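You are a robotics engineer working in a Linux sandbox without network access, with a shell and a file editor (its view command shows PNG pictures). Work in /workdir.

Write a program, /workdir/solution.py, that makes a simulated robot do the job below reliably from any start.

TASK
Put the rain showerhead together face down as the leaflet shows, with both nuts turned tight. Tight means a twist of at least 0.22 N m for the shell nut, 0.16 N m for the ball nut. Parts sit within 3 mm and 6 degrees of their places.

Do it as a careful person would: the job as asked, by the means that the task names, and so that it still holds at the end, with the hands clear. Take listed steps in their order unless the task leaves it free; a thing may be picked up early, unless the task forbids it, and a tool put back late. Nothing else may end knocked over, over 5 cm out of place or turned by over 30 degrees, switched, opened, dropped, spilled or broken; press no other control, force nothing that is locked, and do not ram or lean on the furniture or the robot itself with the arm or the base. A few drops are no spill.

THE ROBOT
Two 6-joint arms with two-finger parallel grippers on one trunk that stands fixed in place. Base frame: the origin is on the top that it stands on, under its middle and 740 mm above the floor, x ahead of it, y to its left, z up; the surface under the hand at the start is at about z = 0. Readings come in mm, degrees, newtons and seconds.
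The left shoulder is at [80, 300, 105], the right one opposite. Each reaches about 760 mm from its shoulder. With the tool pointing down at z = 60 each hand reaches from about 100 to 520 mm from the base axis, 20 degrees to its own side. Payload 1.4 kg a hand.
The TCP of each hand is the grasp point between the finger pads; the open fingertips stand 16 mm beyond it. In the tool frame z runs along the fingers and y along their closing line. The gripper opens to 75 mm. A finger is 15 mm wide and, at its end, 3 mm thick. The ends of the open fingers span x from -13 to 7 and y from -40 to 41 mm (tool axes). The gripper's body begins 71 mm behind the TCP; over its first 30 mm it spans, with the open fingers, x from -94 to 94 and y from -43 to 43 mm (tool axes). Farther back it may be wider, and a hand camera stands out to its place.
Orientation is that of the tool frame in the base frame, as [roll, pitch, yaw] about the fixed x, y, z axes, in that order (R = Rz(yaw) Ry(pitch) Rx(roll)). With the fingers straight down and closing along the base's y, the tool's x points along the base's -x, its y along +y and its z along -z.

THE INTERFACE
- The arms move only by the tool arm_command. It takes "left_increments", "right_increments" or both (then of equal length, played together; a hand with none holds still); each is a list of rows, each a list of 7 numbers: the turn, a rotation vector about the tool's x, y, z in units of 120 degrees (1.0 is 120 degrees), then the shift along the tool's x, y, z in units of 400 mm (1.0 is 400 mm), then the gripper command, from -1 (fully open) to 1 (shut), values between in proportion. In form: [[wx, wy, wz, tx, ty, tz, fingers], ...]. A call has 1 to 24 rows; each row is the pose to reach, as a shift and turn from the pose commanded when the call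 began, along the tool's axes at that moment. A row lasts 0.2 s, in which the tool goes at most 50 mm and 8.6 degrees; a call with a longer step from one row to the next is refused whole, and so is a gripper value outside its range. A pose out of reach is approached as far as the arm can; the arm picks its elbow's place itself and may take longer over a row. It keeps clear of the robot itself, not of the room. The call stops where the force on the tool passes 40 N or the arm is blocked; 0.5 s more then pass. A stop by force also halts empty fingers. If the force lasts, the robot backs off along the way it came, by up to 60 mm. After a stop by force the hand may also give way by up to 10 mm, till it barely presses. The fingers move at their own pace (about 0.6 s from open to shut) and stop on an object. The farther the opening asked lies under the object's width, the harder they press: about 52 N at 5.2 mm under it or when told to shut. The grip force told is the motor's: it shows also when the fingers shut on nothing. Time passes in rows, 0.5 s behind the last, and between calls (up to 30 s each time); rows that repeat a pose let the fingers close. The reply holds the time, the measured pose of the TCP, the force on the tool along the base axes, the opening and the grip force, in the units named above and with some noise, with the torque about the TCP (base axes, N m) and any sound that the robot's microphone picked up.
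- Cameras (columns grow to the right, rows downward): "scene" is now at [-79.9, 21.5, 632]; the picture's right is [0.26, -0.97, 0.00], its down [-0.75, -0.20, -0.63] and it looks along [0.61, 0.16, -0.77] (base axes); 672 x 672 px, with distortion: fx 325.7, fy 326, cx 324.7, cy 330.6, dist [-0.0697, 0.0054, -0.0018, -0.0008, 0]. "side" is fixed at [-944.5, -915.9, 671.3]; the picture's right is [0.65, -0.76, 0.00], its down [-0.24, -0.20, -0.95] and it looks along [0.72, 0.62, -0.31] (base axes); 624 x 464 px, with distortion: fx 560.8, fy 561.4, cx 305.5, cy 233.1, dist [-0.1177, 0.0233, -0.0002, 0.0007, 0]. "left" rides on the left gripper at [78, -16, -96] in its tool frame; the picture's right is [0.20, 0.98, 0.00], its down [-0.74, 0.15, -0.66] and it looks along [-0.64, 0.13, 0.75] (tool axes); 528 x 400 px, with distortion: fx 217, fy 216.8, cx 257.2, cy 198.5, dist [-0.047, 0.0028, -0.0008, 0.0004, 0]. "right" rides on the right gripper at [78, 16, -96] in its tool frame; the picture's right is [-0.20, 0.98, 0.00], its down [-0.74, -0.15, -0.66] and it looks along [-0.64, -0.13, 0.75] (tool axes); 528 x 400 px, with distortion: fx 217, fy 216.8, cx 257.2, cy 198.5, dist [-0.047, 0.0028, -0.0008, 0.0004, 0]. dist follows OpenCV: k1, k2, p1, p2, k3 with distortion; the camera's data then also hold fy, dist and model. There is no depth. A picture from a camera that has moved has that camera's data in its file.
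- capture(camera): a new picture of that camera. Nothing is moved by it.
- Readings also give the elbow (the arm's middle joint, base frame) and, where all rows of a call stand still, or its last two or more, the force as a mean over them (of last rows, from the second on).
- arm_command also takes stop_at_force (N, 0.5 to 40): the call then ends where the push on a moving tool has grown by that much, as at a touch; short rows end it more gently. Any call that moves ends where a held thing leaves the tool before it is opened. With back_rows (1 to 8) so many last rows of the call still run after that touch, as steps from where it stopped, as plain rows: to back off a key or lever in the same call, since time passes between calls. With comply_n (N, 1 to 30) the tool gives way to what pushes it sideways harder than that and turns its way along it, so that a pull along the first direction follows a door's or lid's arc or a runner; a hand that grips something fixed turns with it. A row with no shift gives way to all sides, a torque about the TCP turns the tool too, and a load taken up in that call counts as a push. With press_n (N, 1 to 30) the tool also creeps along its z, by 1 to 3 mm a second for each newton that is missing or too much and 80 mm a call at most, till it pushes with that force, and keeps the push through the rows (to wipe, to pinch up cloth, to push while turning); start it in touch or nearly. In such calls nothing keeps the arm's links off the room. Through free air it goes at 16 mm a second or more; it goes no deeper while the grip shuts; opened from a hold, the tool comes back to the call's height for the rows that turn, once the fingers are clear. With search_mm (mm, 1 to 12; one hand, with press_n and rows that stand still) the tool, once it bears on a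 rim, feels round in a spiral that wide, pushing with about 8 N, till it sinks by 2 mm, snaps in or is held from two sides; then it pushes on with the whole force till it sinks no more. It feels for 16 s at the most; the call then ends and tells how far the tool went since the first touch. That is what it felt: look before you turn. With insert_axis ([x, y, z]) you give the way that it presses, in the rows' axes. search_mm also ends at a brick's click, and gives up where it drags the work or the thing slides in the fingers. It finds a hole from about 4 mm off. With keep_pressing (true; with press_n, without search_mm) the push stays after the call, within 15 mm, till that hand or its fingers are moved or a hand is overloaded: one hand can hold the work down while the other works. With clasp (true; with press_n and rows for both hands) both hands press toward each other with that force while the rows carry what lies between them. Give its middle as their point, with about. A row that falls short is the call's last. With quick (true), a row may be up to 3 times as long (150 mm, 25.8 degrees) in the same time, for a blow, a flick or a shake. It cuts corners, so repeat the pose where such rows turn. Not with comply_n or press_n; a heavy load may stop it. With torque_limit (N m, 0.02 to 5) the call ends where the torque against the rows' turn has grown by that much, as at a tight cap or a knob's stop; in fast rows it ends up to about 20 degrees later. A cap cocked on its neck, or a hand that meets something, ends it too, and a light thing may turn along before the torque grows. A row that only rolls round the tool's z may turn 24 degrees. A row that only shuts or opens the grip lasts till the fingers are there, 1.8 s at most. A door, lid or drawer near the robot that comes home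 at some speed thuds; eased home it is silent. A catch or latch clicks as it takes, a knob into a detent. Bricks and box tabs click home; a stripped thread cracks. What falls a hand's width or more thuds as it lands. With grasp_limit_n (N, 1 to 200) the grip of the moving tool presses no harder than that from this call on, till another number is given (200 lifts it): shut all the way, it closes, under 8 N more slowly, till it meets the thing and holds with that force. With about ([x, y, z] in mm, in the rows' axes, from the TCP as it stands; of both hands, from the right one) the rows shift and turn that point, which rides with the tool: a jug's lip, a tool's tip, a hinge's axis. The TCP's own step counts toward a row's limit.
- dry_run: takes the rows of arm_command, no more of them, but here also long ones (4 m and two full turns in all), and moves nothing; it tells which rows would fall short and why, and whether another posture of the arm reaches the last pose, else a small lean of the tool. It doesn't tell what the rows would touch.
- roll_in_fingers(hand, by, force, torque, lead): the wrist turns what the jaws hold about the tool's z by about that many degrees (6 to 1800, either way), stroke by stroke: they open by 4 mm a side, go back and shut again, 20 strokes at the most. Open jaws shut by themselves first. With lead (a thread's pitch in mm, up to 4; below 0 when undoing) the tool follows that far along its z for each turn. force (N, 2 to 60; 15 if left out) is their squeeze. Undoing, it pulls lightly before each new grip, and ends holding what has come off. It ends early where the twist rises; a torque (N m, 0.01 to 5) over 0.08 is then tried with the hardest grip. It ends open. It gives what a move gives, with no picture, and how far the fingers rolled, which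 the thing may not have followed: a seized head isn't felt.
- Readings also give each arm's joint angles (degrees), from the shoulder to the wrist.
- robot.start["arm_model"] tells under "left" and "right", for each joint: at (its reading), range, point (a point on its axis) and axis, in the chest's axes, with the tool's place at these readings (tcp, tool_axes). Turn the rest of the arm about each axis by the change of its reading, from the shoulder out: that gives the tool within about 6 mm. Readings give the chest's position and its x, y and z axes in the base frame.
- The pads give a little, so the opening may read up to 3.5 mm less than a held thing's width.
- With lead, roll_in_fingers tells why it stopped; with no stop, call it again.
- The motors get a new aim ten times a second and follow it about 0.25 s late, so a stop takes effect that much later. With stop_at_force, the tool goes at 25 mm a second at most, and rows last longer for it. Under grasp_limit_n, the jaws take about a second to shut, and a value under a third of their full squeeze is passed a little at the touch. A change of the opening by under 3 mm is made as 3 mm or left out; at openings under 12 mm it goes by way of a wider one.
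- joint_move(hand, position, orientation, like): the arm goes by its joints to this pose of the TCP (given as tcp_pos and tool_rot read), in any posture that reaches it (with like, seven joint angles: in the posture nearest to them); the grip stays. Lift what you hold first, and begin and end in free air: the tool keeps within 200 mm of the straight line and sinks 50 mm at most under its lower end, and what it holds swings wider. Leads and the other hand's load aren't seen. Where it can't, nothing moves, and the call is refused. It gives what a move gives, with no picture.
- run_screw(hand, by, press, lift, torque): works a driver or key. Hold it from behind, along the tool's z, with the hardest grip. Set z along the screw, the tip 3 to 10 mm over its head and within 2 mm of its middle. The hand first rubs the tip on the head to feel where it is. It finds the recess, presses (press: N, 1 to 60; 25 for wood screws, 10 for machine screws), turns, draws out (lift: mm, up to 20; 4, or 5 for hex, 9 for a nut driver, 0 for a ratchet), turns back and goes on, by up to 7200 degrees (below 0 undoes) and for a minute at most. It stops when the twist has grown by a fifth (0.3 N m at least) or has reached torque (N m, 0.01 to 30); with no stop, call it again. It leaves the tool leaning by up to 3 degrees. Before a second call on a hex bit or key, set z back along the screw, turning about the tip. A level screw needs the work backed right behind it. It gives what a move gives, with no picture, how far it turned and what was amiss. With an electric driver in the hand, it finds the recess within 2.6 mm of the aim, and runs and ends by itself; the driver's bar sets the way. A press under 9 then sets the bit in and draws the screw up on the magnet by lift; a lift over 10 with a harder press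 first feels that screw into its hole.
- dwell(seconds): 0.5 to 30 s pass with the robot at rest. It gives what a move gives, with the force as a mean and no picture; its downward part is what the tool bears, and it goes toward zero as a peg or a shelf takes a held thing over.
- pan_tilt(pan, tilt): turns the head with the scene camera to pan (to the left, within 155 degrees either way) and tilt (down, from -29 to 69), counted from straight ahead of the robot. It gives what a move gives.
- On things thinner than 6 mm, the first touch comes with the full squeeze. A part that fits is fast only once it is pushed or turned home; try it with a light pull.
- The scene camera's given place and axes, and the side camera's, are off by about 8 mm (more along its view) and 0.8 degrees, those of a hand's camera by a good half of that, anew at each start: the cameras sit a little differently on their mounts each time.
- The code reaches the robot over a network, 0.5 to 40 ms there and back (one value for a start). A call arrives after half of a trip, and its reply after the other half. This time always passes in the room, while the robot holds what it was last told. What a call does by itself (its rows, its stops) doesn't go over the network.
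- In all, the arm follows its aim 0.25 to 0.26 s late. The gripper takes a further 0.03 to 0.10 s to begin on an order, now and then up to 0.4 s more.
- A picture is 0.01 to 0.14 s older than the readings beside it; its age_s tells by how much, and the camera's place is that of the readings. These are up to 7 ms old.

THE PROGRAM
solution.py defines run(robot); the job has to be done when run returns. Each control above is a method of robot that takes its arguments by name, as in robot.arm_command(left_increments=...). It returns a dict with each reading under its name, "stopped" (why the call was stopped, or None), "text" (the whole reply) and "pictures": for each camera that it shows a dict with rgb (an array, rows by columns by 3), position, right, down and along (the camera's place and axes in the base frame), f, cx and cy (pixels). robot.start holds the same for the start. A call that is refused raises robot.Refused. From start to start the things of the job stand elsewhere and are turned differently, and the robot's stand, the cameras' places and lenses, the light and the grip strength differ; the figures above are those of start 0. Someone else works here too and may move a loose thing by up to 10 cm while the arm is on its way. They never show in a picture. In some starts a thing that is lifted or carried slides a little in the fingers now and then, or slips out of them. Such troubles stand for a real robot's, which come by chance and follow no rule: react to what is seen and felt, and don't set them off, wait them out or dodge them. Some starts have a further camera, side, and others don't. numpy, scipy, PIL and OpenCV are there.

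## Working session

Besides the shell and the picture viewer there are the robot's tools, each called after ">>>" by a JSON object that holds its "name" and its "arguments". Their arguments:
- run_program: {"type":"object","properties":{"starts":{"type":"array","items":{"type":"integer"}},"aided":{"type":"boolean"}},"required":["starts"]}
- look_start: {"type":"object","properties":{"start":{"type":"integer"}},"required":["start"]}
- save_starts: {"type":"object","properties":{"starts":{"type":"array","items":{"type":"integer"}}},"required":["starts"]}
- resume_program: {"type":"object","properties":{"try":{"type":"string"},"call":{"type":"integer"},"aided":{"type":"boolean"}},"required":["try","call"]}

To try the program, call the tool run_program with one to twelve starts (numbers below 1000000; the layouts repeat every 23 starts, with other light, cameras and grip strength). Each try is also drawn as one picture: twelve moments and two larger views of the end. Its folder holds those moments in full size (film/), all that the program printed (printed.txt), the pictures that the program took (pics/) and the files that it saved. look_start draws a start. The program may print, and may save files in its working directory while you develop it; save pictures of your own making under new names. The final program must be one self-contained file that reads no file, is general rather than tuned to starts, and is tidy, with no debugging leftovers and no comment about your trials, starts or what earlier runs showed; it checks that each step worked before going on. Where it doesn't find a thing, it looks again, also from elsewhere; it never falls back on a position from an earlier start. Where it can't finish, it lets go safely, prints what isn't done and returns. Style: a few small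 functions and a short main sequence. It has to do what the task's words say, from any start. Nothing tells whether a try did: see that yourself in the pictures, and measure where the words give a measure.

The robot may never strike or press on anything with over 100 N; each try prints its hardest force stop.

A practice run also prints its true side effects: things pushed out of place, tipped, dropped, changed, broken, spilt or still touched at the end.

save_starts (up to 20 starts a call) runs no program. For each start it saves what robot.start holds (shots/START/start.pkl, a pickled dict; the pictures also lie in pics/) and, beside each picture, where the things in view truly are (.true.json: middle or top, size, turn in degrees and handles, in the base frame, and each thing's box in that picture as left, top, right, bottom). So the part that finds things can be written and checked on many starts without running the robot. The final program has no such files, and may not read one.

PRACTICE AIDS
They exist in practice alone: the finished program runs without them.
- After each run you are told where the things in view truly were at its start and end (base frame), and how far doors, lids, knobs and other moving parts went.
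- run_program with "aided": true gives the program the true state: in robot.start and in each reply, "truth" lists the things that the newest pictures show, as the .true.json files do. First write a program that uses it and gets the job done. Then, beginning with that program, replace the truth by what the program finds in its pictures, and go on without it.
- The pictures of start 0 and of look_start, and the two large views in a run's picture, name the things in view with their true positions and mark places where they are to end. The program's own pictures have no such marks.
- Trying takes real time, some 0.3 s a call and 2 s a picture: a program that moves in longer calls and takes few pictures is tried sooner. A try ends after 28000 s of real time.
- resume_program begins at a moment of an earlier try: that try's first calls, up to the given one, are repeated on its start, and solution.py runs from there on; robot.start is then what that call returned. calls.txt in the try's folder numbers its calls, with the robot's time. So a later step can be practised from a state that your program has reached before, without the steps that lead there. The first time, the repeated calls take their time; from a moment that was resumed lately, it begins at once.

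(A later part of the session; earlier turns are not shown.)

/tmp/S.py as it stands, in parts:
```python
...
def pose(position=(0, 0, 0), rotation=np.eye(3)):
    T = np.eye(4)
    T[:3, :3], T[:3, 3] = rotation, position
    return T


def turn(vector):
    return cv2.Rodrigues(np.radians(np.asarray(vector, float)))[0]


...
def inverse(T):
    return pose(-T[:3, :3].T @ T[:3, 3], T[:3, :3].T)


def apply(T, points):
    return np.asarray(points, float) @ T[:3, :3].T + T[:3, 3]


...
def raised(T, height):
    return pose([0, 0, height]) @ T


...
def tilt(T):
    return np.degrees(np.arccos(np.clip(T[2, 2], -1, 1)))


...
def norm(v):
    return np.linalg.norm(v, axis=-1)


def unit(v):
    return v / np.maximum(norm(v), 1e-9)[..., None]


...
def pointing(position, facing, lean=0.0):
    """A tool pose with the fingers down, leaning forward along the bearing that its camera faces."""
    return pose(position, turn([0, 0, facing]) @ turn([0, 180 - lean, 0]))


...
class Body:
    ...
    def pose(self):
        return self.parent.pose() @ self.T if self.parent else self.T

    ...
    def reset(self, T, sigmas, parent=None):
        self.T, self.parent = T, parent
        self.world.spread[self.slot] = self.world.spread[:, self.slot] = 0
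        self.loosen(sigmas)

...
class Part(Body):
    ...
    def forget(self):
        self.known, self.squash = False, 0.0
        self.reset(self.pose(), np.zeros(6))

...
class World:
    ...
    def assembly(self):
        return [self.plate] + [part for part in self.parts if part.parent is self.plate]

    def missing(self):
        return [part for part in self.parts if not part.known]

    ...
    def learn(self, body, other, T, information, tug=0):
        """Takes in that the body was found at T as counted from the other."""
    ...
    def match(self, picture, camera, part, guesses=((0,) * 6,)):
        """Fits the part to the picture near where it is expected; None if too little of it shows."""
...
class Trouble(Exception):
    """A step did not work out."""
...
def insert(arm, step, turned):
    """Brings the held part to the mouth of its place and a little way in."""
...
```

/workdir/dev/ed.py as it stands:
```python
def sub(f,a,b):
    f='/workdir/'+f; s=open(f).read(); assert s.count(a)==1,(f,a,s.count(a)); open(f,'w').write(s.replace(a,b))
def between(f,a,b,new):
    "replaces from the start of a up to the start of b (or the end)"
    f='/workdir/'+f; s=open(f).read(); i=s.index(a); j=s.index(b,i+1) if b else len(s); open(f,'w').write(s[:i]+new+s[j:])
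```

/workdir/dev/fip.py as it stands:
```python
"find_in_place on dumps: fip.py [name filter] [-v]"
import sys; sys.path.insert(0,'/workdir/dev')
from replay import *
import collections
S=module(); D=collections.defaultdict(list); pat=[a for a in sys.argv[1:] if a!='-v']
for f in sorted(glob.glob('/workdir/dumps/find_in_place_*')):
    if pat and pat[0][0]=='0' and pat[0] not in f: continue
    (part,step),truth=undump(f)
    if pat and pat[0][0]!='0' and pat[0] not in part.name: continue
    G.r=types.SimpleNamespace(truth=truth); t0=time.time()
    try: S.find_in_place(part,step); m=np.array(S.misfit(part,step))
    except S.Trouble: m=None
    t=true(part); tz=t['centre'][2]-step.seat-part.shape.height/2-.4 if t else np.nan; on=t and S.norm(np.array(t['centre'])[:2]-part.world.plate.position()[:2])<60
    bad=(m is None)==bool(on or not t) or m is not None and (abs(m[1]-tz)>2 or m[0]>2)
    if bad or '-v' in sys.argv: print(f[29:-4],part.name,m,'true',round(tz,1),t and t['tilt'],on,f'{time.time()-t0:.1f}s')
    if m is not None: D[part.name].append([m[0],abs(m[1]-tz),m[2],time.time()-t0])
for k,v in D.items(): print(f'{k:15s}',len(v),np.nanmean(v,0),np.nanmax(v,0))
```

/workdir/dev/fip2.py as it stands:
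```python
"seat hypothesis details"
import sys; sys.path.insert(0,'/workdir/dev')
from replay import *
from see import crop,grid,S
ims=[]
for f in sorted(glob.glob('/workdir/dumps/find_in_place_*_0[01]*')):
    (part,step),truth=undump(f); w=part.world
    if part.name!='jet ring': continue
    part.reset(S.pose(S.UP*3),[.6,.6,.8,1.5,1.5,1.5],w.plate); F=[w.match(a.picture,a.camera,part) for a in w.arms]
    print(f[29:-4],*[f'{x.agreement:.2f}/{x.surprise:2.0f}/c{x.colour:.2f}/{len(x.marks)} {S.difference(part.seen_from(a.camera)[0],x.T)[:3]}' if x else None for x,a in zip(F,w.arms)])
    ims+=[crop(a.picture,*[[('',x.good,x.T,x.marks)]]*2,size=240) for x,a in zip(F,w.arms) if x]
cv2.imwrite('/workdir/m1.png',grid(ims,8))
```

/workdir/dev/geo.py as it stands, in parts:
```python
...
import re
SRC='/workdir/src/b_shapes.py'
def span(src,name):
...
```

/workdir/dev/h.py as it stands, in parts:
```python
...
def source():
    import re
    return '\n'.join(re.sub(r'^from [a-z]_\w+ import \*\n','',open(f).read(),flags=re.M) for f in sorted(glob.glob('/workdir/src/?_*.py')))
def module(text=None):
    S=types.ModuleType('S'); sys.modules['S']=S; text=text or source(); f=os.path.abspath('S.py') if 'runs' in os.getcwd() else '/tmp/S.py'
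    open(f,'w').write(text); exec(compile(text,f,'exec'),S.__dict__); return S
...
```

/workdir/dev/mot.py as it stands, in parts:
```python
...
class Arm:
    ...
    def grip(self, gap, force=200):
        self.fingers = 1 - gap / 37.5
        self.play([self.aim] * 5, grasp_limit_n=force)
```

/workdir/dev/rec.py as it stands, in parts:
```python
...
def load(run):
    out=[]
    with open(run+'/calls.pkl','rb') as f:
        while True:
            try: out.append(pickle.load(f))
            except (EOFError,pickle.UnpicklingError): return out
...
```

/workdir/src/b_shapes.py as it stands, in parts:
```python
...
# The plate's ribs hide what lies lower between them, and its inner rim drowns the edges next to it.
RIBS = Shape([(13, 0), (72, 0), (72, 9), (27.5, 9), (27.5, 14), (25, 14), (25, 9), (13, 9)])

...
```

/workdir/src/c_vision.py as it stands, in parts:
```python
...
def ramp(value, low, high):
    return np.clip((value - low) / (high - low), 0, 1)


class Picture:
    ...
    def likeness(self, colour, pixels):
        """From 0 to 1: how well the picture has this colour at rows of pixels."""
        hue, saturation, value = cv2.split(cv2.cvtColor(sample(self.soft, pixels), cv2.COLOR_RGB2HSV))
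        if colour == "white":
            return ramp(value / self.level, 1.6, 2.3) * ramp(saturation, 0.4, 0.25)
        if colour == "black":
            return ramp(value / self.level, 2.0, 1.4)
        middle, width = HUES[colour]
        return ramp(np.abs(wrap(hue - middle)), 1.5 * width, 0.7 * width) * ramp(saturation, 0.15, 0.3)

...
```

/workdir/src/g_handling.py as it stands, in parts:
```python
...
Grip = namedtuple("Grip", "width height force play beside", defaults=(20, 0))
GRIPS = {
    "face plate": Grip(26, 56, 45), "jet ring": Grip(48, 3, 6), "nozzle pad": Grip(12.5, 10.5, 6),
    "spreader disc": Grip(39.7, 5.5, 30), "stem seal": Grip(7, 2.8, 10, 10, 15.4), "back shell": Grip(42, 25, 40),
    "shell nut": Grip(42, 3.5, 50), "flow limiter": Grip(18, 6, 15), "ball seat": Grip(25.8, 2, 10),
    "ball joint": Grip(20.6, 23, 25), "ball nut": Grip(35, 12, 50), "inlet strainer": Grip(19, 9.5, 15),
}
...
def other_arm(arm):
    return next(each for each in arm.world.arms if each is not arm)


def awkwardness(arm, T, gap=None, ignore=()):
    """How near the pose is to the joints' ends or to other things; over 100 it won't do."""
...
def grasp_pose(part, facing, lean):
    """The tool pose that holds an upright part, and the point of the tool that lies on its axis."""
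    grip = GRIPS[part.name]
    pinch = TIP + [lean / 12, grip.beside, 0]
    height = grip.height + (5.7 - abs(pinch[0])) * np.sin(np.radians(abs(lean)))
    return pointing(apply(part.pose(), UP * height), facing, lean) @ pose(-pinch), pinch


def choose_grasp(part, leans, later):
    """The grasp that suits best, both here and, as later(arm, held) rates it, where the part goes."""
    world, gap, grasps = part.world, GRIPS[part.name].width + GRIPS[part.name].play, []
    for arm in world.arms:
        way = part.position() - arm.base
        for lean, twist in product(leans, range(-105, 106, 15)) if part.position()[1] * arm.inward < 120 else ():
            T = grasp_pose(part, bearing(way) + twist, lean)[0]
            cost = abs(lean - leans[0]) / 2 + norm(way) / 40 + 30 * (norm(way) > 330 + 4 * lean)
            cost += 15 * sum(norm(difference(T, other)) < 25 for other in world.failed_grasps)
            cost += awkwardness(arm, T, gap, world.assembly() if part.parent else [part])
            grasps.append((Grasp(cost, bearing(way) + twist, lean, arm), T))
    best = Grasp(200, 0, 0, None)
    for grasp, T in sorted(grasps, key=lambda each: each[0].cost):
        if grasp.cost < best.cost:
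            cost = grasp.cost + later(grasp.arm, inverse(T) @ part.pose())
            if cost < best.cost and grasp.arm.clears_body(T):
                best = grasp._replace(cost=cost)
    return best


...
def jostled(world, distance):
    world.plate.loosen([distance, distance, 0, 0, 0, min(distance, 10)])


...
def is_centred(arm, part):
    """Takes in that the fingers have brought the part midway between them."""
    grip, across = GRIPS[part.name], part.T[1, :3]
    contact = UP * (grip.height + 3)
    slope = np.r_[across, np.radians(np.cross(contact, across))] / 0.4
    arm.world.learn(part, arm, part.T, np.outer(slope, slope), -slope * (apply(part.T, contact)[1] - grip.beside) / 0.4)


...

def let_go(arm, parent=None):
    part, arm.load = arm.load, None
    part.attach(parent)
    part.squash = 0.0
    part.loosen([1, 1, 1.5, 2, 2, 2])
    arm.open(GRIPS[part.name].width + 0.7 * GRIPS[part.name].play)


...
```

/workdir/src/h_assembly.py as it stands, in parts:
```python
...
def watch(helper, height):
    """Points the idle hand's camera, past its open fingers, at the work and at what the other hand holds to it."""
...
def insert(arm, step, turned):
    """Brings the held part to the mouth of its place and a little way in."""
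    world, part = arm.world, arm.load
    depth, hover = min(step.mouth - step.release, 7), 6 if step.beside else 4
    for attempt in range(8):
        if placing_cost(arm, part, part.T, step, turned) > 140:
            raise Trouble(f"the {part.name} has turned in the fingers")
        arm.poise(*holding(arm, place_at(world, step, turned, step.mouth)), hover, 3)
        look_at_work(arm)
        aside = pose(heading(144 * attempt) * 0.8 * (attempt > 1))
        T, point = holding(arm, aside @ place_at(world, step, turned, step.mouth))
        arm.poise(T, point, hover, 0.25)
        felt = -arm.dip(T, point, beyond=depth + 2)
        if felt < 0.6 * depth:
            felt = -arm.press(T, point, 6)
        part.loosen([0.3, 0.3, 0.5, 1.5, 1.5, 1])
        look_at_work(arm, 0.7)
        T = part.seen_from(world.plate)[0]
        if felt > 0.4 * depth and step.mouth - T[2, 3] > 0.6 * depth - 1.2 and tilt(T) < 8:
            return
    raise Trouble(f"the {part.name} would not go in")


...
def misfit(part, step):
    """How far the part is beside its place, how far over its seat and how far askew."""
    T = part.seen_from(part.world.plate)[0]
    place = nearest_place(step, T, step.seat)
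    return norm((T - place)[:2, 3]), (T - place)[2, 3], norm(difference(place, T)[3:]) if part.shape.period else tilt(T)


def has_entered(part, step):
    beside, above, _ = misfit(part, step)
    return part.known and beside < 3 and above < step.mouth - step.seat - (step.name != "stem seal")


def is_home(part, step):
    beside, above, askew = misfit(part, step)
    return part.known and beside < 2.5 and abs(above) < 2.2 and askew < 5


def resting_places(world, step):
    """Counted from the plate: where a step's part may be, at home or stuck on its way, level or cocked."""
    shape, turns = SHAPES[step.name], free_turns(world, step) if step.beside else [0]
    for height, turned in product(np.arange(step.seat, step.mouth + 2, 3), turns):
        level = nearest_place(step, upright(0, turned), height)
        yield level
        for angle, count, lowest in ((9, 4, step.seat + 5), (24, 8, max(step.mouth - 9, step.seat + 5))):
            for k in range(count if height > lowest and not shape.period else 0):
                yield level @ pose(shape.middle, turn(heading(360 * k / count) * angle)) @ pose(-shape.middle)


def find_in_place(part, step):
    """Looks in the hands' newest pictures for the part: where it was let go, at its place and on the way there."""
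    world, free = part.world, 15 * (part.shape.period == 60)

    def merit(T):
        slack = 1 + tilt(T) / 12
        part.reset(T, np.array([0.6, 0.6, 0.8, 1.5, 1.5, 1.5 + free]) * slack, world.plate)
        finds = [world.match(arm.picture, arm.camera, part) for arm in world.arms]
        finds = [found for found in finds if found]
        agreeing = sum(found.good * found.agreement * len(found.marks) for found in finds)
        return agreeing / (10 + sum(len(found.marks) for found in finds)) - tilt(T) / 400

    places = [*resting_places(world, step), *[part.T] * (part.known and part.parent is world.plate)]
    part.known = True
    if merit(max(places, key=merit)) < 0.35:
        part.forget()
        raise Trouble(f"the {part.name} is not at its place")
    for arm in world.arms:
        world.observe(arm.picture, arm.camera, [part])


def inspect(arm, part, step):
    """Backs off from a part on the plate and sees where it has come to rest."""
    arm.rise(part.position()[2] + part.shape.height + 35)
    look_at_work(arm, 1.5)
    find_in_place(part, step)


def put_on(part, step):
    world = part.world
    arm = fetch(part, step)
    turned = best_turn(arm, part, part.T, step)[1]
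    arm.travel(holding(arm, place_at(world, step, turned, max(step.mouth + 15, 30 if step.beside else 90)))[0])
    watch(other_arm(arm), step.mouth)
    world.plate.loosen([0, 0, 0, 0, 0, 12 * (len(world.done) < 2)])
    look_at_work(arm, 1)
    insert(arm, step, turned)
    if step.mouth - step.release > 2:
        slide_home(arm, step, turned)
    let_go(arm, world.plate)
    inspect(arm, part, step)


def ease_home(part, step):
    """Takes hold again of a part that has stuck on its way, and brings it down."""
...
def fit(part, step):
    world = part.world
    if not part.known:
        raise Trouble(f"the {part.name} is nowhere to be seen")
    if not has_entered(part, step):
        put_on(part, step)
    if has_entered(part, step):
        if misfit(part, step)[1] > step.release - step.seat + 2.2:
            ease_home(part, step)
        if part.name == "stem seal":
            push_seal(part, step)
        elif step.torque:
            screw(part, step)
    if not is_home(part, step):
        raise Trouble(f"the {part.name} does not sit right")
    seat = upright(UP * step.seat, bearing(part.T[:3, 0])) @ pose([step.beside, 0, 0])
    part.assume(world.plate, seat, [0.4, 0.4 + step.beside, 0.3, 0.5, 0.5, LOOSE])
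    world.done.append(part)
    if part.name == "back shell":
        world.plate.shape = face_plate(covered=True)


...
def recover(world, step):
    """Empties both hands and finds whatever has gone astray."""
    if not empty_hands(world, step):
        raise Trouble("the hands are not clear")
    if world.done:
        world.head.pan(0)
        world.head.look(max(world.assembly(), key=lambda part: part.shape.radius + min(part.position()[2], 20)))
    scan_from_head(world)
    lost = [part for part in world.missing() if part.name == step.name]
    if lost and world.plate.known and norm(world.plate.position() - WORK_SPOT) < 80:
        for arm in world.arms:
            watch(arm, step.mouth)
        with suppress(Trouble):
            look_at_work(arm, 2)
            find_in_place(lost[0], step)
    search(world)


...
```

View /workdir/m1.png

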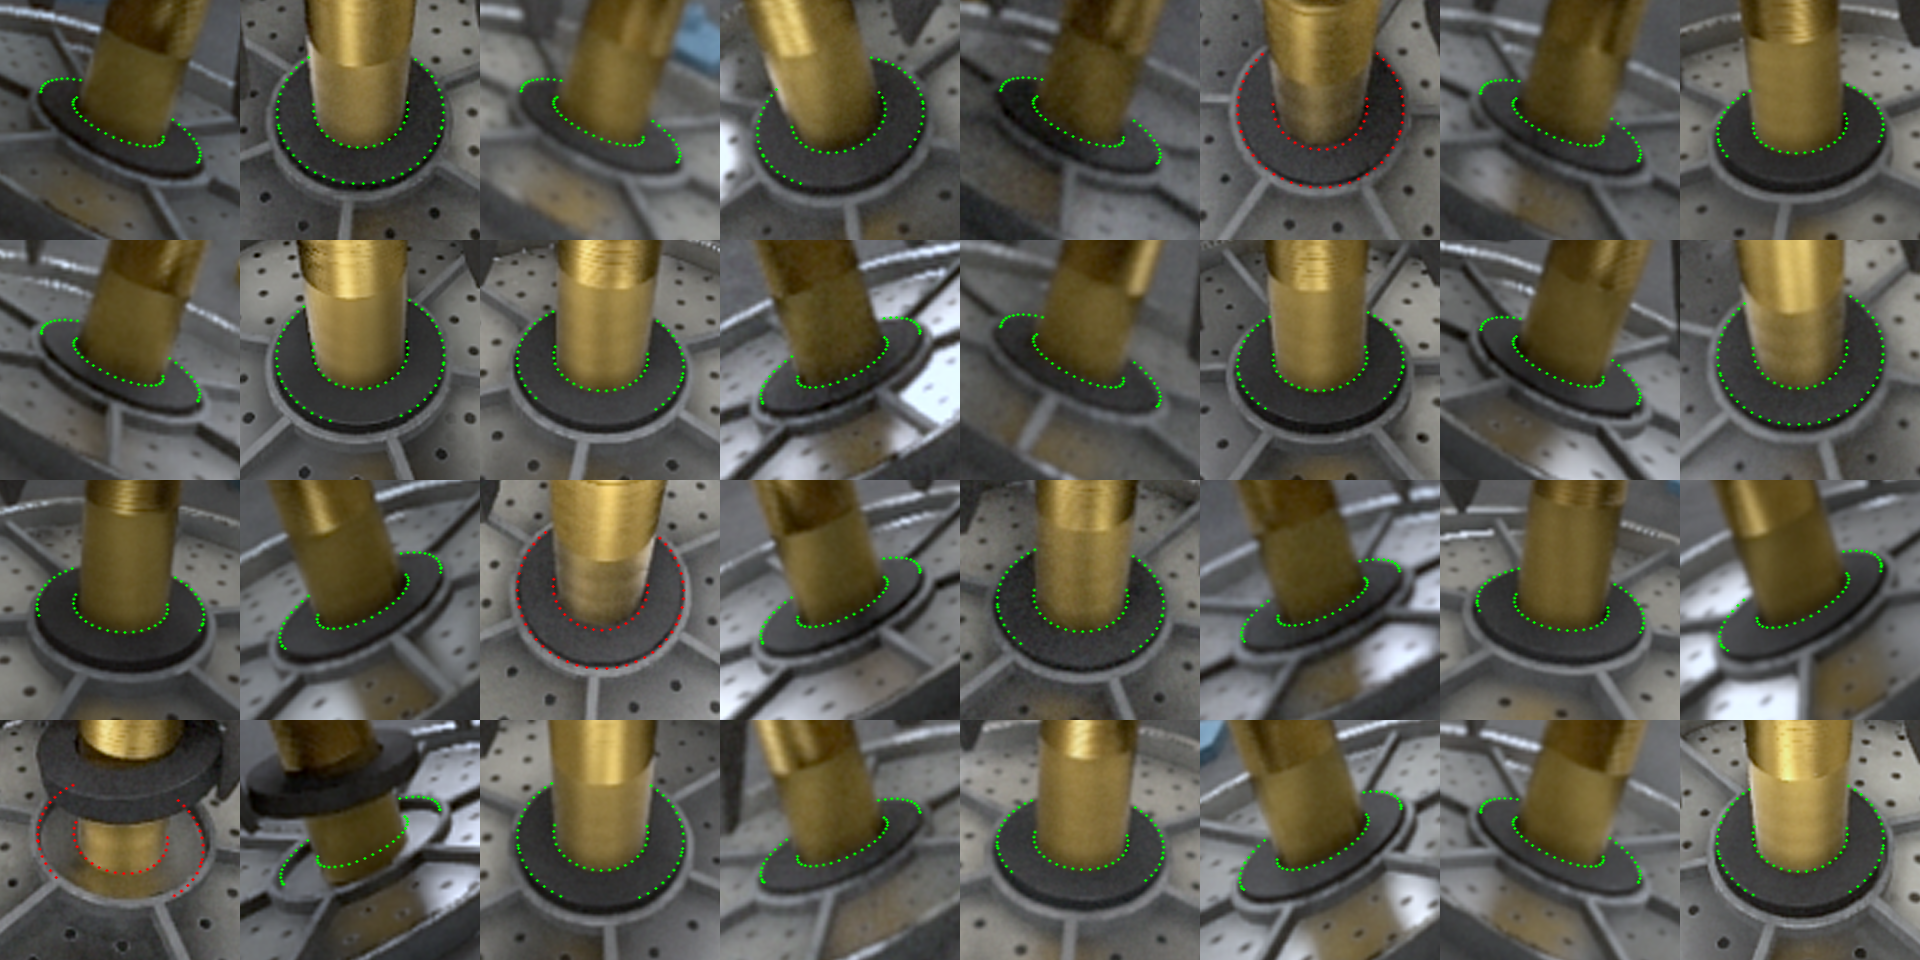

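```bash
cd /workdir && python - <<'E'
import sys; sys.path.insert(0,'dev')
from ed import *
sub('src/b_shapes.py','(27.5, 9), (27.5, 14), (25, 14), (25, 9), (13, 9)])','(28, 9), (28, 16), (24.2, 14.5), (24.2, 9), (13, 9)])')
sub('src/c_vision.py','return ramp(value / self.level, 2.0, 1.4)','return ramp(value / self.level, 1.8, 1.3) * ramp(saturation, 0.45, 0.3)')
E
python dev/fip2.py; (python dev/fip.py jet -v & python dev/fip.py pad; wait)
```

```text
044_start13_0110 0.72/ 1/c0.82/40 [0.6 0.3 0.7] 0.67/ 1/c1.00/45 [0.2 0.1 1.1]
044_start14_0154 0.59/ 2/c0.88/39 [ 0.5 -0.1 -0. ] 0.57/ 1/c1.00/43 [0.6 0.5 0.2]
044_start3_0164 0.55/ 1/c0.87/39 [-0.  -0.3  0.3] 0.48/ 7/c1.00/46 [ 0.4 -0.3  2.1]
044_start4_0146 0.67/ 1/c0.92/40 [0.7 0.5 0.1] 0.80/ 1/c0.93/41 [0.3 0.5 0.4]
044_start5_0125 0.87/ 0/c1.00/39 [ 0.4 -0.4  0.1] 0.77/ 1/c0.99/45 [-0.1 -0.2  1. ]
044_start7_0175 0.74/ 1/c0.98/42 [ 0.7 -0.3 -0.2] 0.68/ 0/c0.88/39 [0.3 0.1 0.2]
045_start10_0108 0.51/ 1/c0.97/39 [0.8 0.  0. ] 0.71/ 2/c0.96/43 [ 0.2 -0.1  1. ]
045_start11_0143 0.82/ 1/c0.98/40 [ 0.6 -0.1  0.4] 0.57/ 3/c1.00/44 [ 0.4 -0.1  0.6]
045_start12_0093 0.79/ 1/c0.96/39 [0.5 0.3 0.5] 0.92/ 0/c1.00/40 [0.4 0.2 0.2]
045_start15_0118 0.66/13/c1.00/46 [-1.4  0.6  2.9] 0.84/ 1/c0.93/39 [-0.1  0.   0.7]
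045_start16_0144 0.57/ 2/c0.95/43 [-0.3 -0.1  0.3] 0.69/ 0/c0.96/39 [-0.3 -0.2  0.1]
045_start19_0145 0.78/ 1/c1.00/40 [-0.5 -0.4  0.3] 0.86/ 1/c0.93/38 [-0.  -0.5  0.4]
045_start21_0158 0.56/26/c0.71/42 [-3.2  0.7 -2.1] 0.53/ 5/c0.40/39 [ 0.8  0.4 -1.7]
045_start6_0150 0.82/ 2/c0.96/45 [ 0.4 -0.1  0.8] 0.80/ 0/c1.00/39 [ 0.5 -0.1 -0.1]
045_start8_0157 0.63/ 2/c0.99/40 [ 0.9  0.2 -0.1] 0.86/ 0/c1.00/38 [ 0.2 -0.1  0.1]
045_start9_0131 0.84/ 0/c0.99/39 [ 0.2 -0.  -0. ] 0.76/ 1/c0.99/45 [0.3 0.3 0.8]
nozzle pad      72 [0.8 0.4 1.4 0.3] [1.9 1.2 4.2 0.5]
044_start13_0110 jet ring [0.5 0.8 0.7] true -0.6 0 True 3.8s
044_start14_0154 jet ring [ 1.7 -1.2  4. ] true -0.6 0 True 4.0s
044_start3_0164 jet ring [1.3 0.1 3.5] true -0.6 0 True 3.8s
044_start4_0146 jet ring [1.  0.5 0.5] true -0.6 0 True 3.9s
044_start5_0125 jet ring [0.1 0.5 0.3] true -0.6 0 True 4.1s
044_start7_0175 jet ring [0.4 0.2 1. ] true -0.6 0 True 3.9s
045_start10_0108 jet ring [ 0.9 -0.8  3.9] true -0.6 0 True 3.8s
045_start11_0143 jet ring [ 1.8 -0.6  0.8] true -0.6 0 True 3.8s
045_start12_0093 jet ring [0.7 0.4 0.6] true -0.6 0 True 3.9s
045_start15_0118 jet ring [2.9 4.9 1.3] true -0.6 0 True 3.9s
045_start16_0144 jet ring [0.2 0.3 1.6] true -0.6 0 True 4.0s
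045_start19_0145 jet ring [0.6 0.3 0.4] true -0.6 0 True 4.0s
045_start21_0158 jet ring [ 0.6 30.3  9.4] true 30.4 10 True 3.9s
045_start6_0150 jet ring [0.8 0.2 0.7] true -0.6 0 True 3.9s
045_start8_0157 jet ring [0.4 0.4 1.2] true -0.6 0 True 3.9s
045_start9_0131 jet ring [0.8 0.4 0.6] true -0.6 0 True 4.0s
jet ring        16 [0.9 1.  1.9 3.9] [2.9 5.4 9.4 4.1]
```

```bash
cd /workdir && python - <<'E'
import sys; sys.path.insert(0,'dev')
from ed import *
between('src/h_assembly.py','def find_in_place','def inspect','''def find_in_place(part, step):
    """Looks in the hands' newest pictures for the part: where it was let go, at its place and on the way there."""
    world = part.world

    def fits(T):
        sigmas = np.array([0.6, 0.6, 0.8, 1.5, 1.5, 16 if part.shape.period == 60 else 1.5])
        part.reset(T, sigmas * (1 + tilt(T) / 12), world.plate)
        return [(arm, found) for arm in world.arms for found in [world.match(arm.picture, arm.camera, part)] if found]

    def merit(T):
        finds = [found for _, found in fits(T)]
        agreeing = sum(found.good * (found.agreement - found.surprise / 150) * len(found.marks) for found in finds)
        return agreeing / (10 + sum(len(found.marks) for found in finds)) - tilt(T) / 250

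    places = [*resting_places(world, step), *[part.T] * (part.known and part.parent is world.plate)]
    part.known = True
    best = max(places, key=merit)
    if merit(best) < 0.33:
        part.forget()
        raise Trouble(f"the {part.name} is not at its place")
    for arm, found in fits(best):
        if found.good:
            world.learn(part, arm.camera, found.T, found.information, found.tug)


''')
sub('dev/fip.py',"S=module();","S=module(source().replace('    if merit(best) < 0.33:','    world.merit = merit(best)\\n    if merit(best) < 0.33:'));")
sub('dev/fip.py',"on,f'{time.time()-t0:.1f}s')","on,f'merit {part.world.merit:.2f}')")
sub('dev/fip.py',"m[2],time.time()-t0])","m[2],-100*part.world.merit])")
E
python dev/fip.py 044 > /tmp/a.txt & python dev/fip.py 045; wait; cat /tmp/a.txt
```

```text
045_start12_0738 ball nut [ 2.3 -1.6  1.1] true nan None None merit 0.71
045_start6_0821 ball nut [ 2.2 26.6  9.5] true nan None None merit 0.39
jet ring        10 [  0.6   0.9   1.7 -65.8] [  0.9   1.3   9.4 -53.8]
nozzle pad      42 [  0.7   0.5   1.2 -72.3] [  1.2   1.5   2.7 -62.1]
spreader disc   7 [  0.6   0.3   0.3 -78.8] [  1.    0.4   0.7 -76.1]
stem seal       19 [  0.5   0.3  10.4 -76.4] [  1.1   0.8  27.6 -62.3]
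back shell      6 [  0.7   0.5   0.4 -70.1] [  1.2   0.9   0.6 -66.8]
shell nut       12 [  0.7   0.5   0.7 -73.6] [  1.1   0.9   1.6 -66.8]
flow limiter    6 [  0.9   0.8   1.4 -70.2] [  1.5   0.9   2.2 -62. ]
ball seat       6 [  0.7   0.5   1.5 -77.3] [  1.4   0.9   2.3 -70.6]
ball joint      6 [  1.    0.3   1.2 -66.4] [  1.5   0.6   2.2 -60.2]
ball nut        14 [  0.9   nan   1.6 -69.6] [  2.3   nan   9.5 -38.8]
inlet strainer  6 [  0.8   0.5   0.9 -73.1] [  1.8   0.7   2.  -69.1]
jet ring        6 [  0.8   0.9   1.2 -60.1] [  1.9   1.3   3.5 -49.1]
nozzle pad      30 [  0.7   0.3   1.2 -73.1] [  1.4   0.8   2.5 -61.5]
spreader disc   5 [  0.5   0.3   0.4 -79.4] [  0.8   0.4   0.9 -76.1]
stem seal       11 [  0.7   0.4   1.  -76.7] [  1.2   0.8   3.7 -64.6]
back shell      5 [  0.8   0.7   0.4 -71.9] [  1.5   1.1   0.6 -68.6]
shell nut       10 [  0.5   0.4   0.5 -76.2] [  1.1   1.2   1.4 -66.2]
flow limiter    5 [  0.6   0.6   1.4 -69.8] [  0.9   1.1   3.3 -59.6]
ball seat       5 [  0.7   0.4   1.9 -77.4] [  1.3   0.6   2.7 -70.9]
ball joint      4 [  1.4   0.1   0.9 -69.2] [  1.7   0.3   1.1 -66.5]
ball nut        8 [  0.9   1.1   0.9 -72.8] [  1.8   1.1   3.2 -64.5]
inlet strainer  4 [  0.7   0.5   1.1 -76.2] [  0.9   0.9   2.2 -70.9]/workdir/dev/fip.py:17: RuntimeWarning: Mean of empty slice
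  for k,v in D.items(): print(f'{k:15s}',len(v),np.nanmean(v,0),np.nanmax(v,0))
/workdir/dev/fip.py:17: RuntimeWarning: All-NaN axis encountered
  for k,v in D.items(): print(f'{k:15s}',len(v),np.nanmean(v,0),np.nanmax(v,0))
```

```bash
cd /workdir && python - <<'E'
import sys; sys.path.insert(0,'dev')
from ed import *
H='src/h_assembly.py'; G='src/g_handling.py'
sub(G,'Grip(7, 2.8, 10, 10, 15.4)','Grip(7, 3.9, 10, 10, 15.4)')
sub(G,'''    """The tool pose that holds an upright part, and the point of the tool that lies on its axis."""''','''    """The tool pose that holds a part, and the point of the tool that lies on its axis."""''')
sub(G,'''    return pointing(apply(part.pose(), UP * height), facing, lean) @ pose(-pinch), pinch
''','''    T = pointing(apply(part.pose(), UP * height), facing, lean) @ pose(-pinch)
    return raised(T, grip.beside * slope_across(part, T)), pinch


def slope_across(part, T):
    """How steeply a cocked part falls along the closing line of a tool pose."""
    return part.pose()[:3, 2] @ T[:3, 1]
''')
sub(G,'''            cost += awkwardness(arm, T, gap, world.assembly() if part.parent else [part])
''','''            cost += awkwardness(arm, T, gap, world.assembly() if part.parent else [part])
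            cost += 120 * abs(slope_across(part, T) - norm(part.pose()[:2, 2]) * bool(GRIPS[part.name].beside))
''')
sub(G,'''    """Takes in that the fingers have brought the part midway between them."""
''','''    """Takes in that the fingers have brought the part in line with them and midway between them."""
    axis = part.T[:3, 2]
    part.T = pose(TIP, turn(np.degrees(np.cross(axis, unit(axis * [1, 0, 1]))))) @ pose(-TIP) @ part.T
''')
sub(G,'''def let_go(''','''def overhang(arm):
    """How far the held part reaches below the fingertips."""
    return apply(inverse(arm.load.T), FINGER)[:, 2].min()


def let_go(''')
sub(H,'''    for attempt in range(8):
        if placing_cost''','''    enough = max(0.4 * depth, 1.15)
    for attempt in range(7):
        if attempt and arm.gap < 20 and overhang(arm) < enough:
            raise Trouble(f"the {part.name} sits too high in the fingers")
        if placing_cost''')
sub(H,'if felt > 0.4 * depth and','if felt > enough and')
between(H,'def has_entered','def resting_places','''def has_entered(part, step):
    beside, above, _ = misfit(part, step)
    return part.known and beside < 3.5 and tilt(part.pose()) < 15 and above < step.mouth - step.seat - (step.name != "stem seal")


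def is_home(part, step):
    beside, above, askew = misfit(part, step)
    return part.known and beside < 3 and abs(above) < 2.2 and askew < 5.5


def is_stuck(part, step):
    """Whether a part has stopped short of its seat, or of the height from which it is pushed or screwed there."""
    if step.torque or step.name == "stem seal":
        return misfit(part, step)[1] > step.release - step.seat + 2.2
    return not is_home(part, step)


''')
sub(H,'''            watch(other_arm(arm), step.mouth)
            return inspect''','''            watch(other_arm(arm), step.mouth)
            jostled(world, 5)
            return inspect''')
sub(H,'''    if has_entered(part, step):
        if misfit(part, step)[1] > step.release - step.seat + 2.2:
            ease_home(part, step)
        if part.name''','''    elif is_stuck(part, step):
        ease_home(part, step)
    if has_entered(part, step) and not is_stuck(part, step):
        if part.name''')
sub(H,'''    lost = [part for part in world.missing() if part.name == step.name]
''','''    lost = [part for part in world.assembly() + world.missing() if part.name == step.name and part not in world.done]
''')
E
python dev/fake.py 14 & python dev/fake.py 21 0.01; wait; grep -h -A3 "Trouble('the [a-z]* arm stopped\|not in the hand" runs/04[145]_*/trace.txt | grep "!" | cut -c1-200
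```

```text
14 done 16  728  707 TIME real 32.71 cpu 32.71
jet ring: the nozzle pad is not in the hand
back shell: the back shell is not in the hand
ball seat: the ball seat is not in the hand
21 done 16  814  793 TIME real 36.71 cpu 36.91
 315  411   !poise Trouble('the right arm stopped: stopped in row 4 (right hand): the held thing left the tool; the commanded pose is now the measured one')
 209  291   !travel Trouble('the right arm stopped: out of reach')
 217  305   !poise Trouble('the right arm stopped: out of reach')
 225  319   !poise Trouble('the right arm stopped: out of reach')
 233  333   !poise Trouble('the right arm stopped: out of reach')
 241  347   !poise Trouble('the right arm stopped: out of reach')
 249  360   !poise Trouble('the right arm stopped: out of reach')
 257  373   !poise Trouble('the right arm stopped: out of reach')
 315  407  !travel Trouble('the left arm stopped: stopped in row 1 (left hand): the held thing left the tool; the commanded pose is now the measured one')
 520  679 !fit Trouble('the left arm stopped: stopped in row 4 (left hand): the held thing left the tool; the commanded pose is now the measured one')
 406  513 !fit Trouble('the right arm stopped: stopped in row 4 (right hand): the held thing left the tool; the commanded pose is now the measured one')
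```

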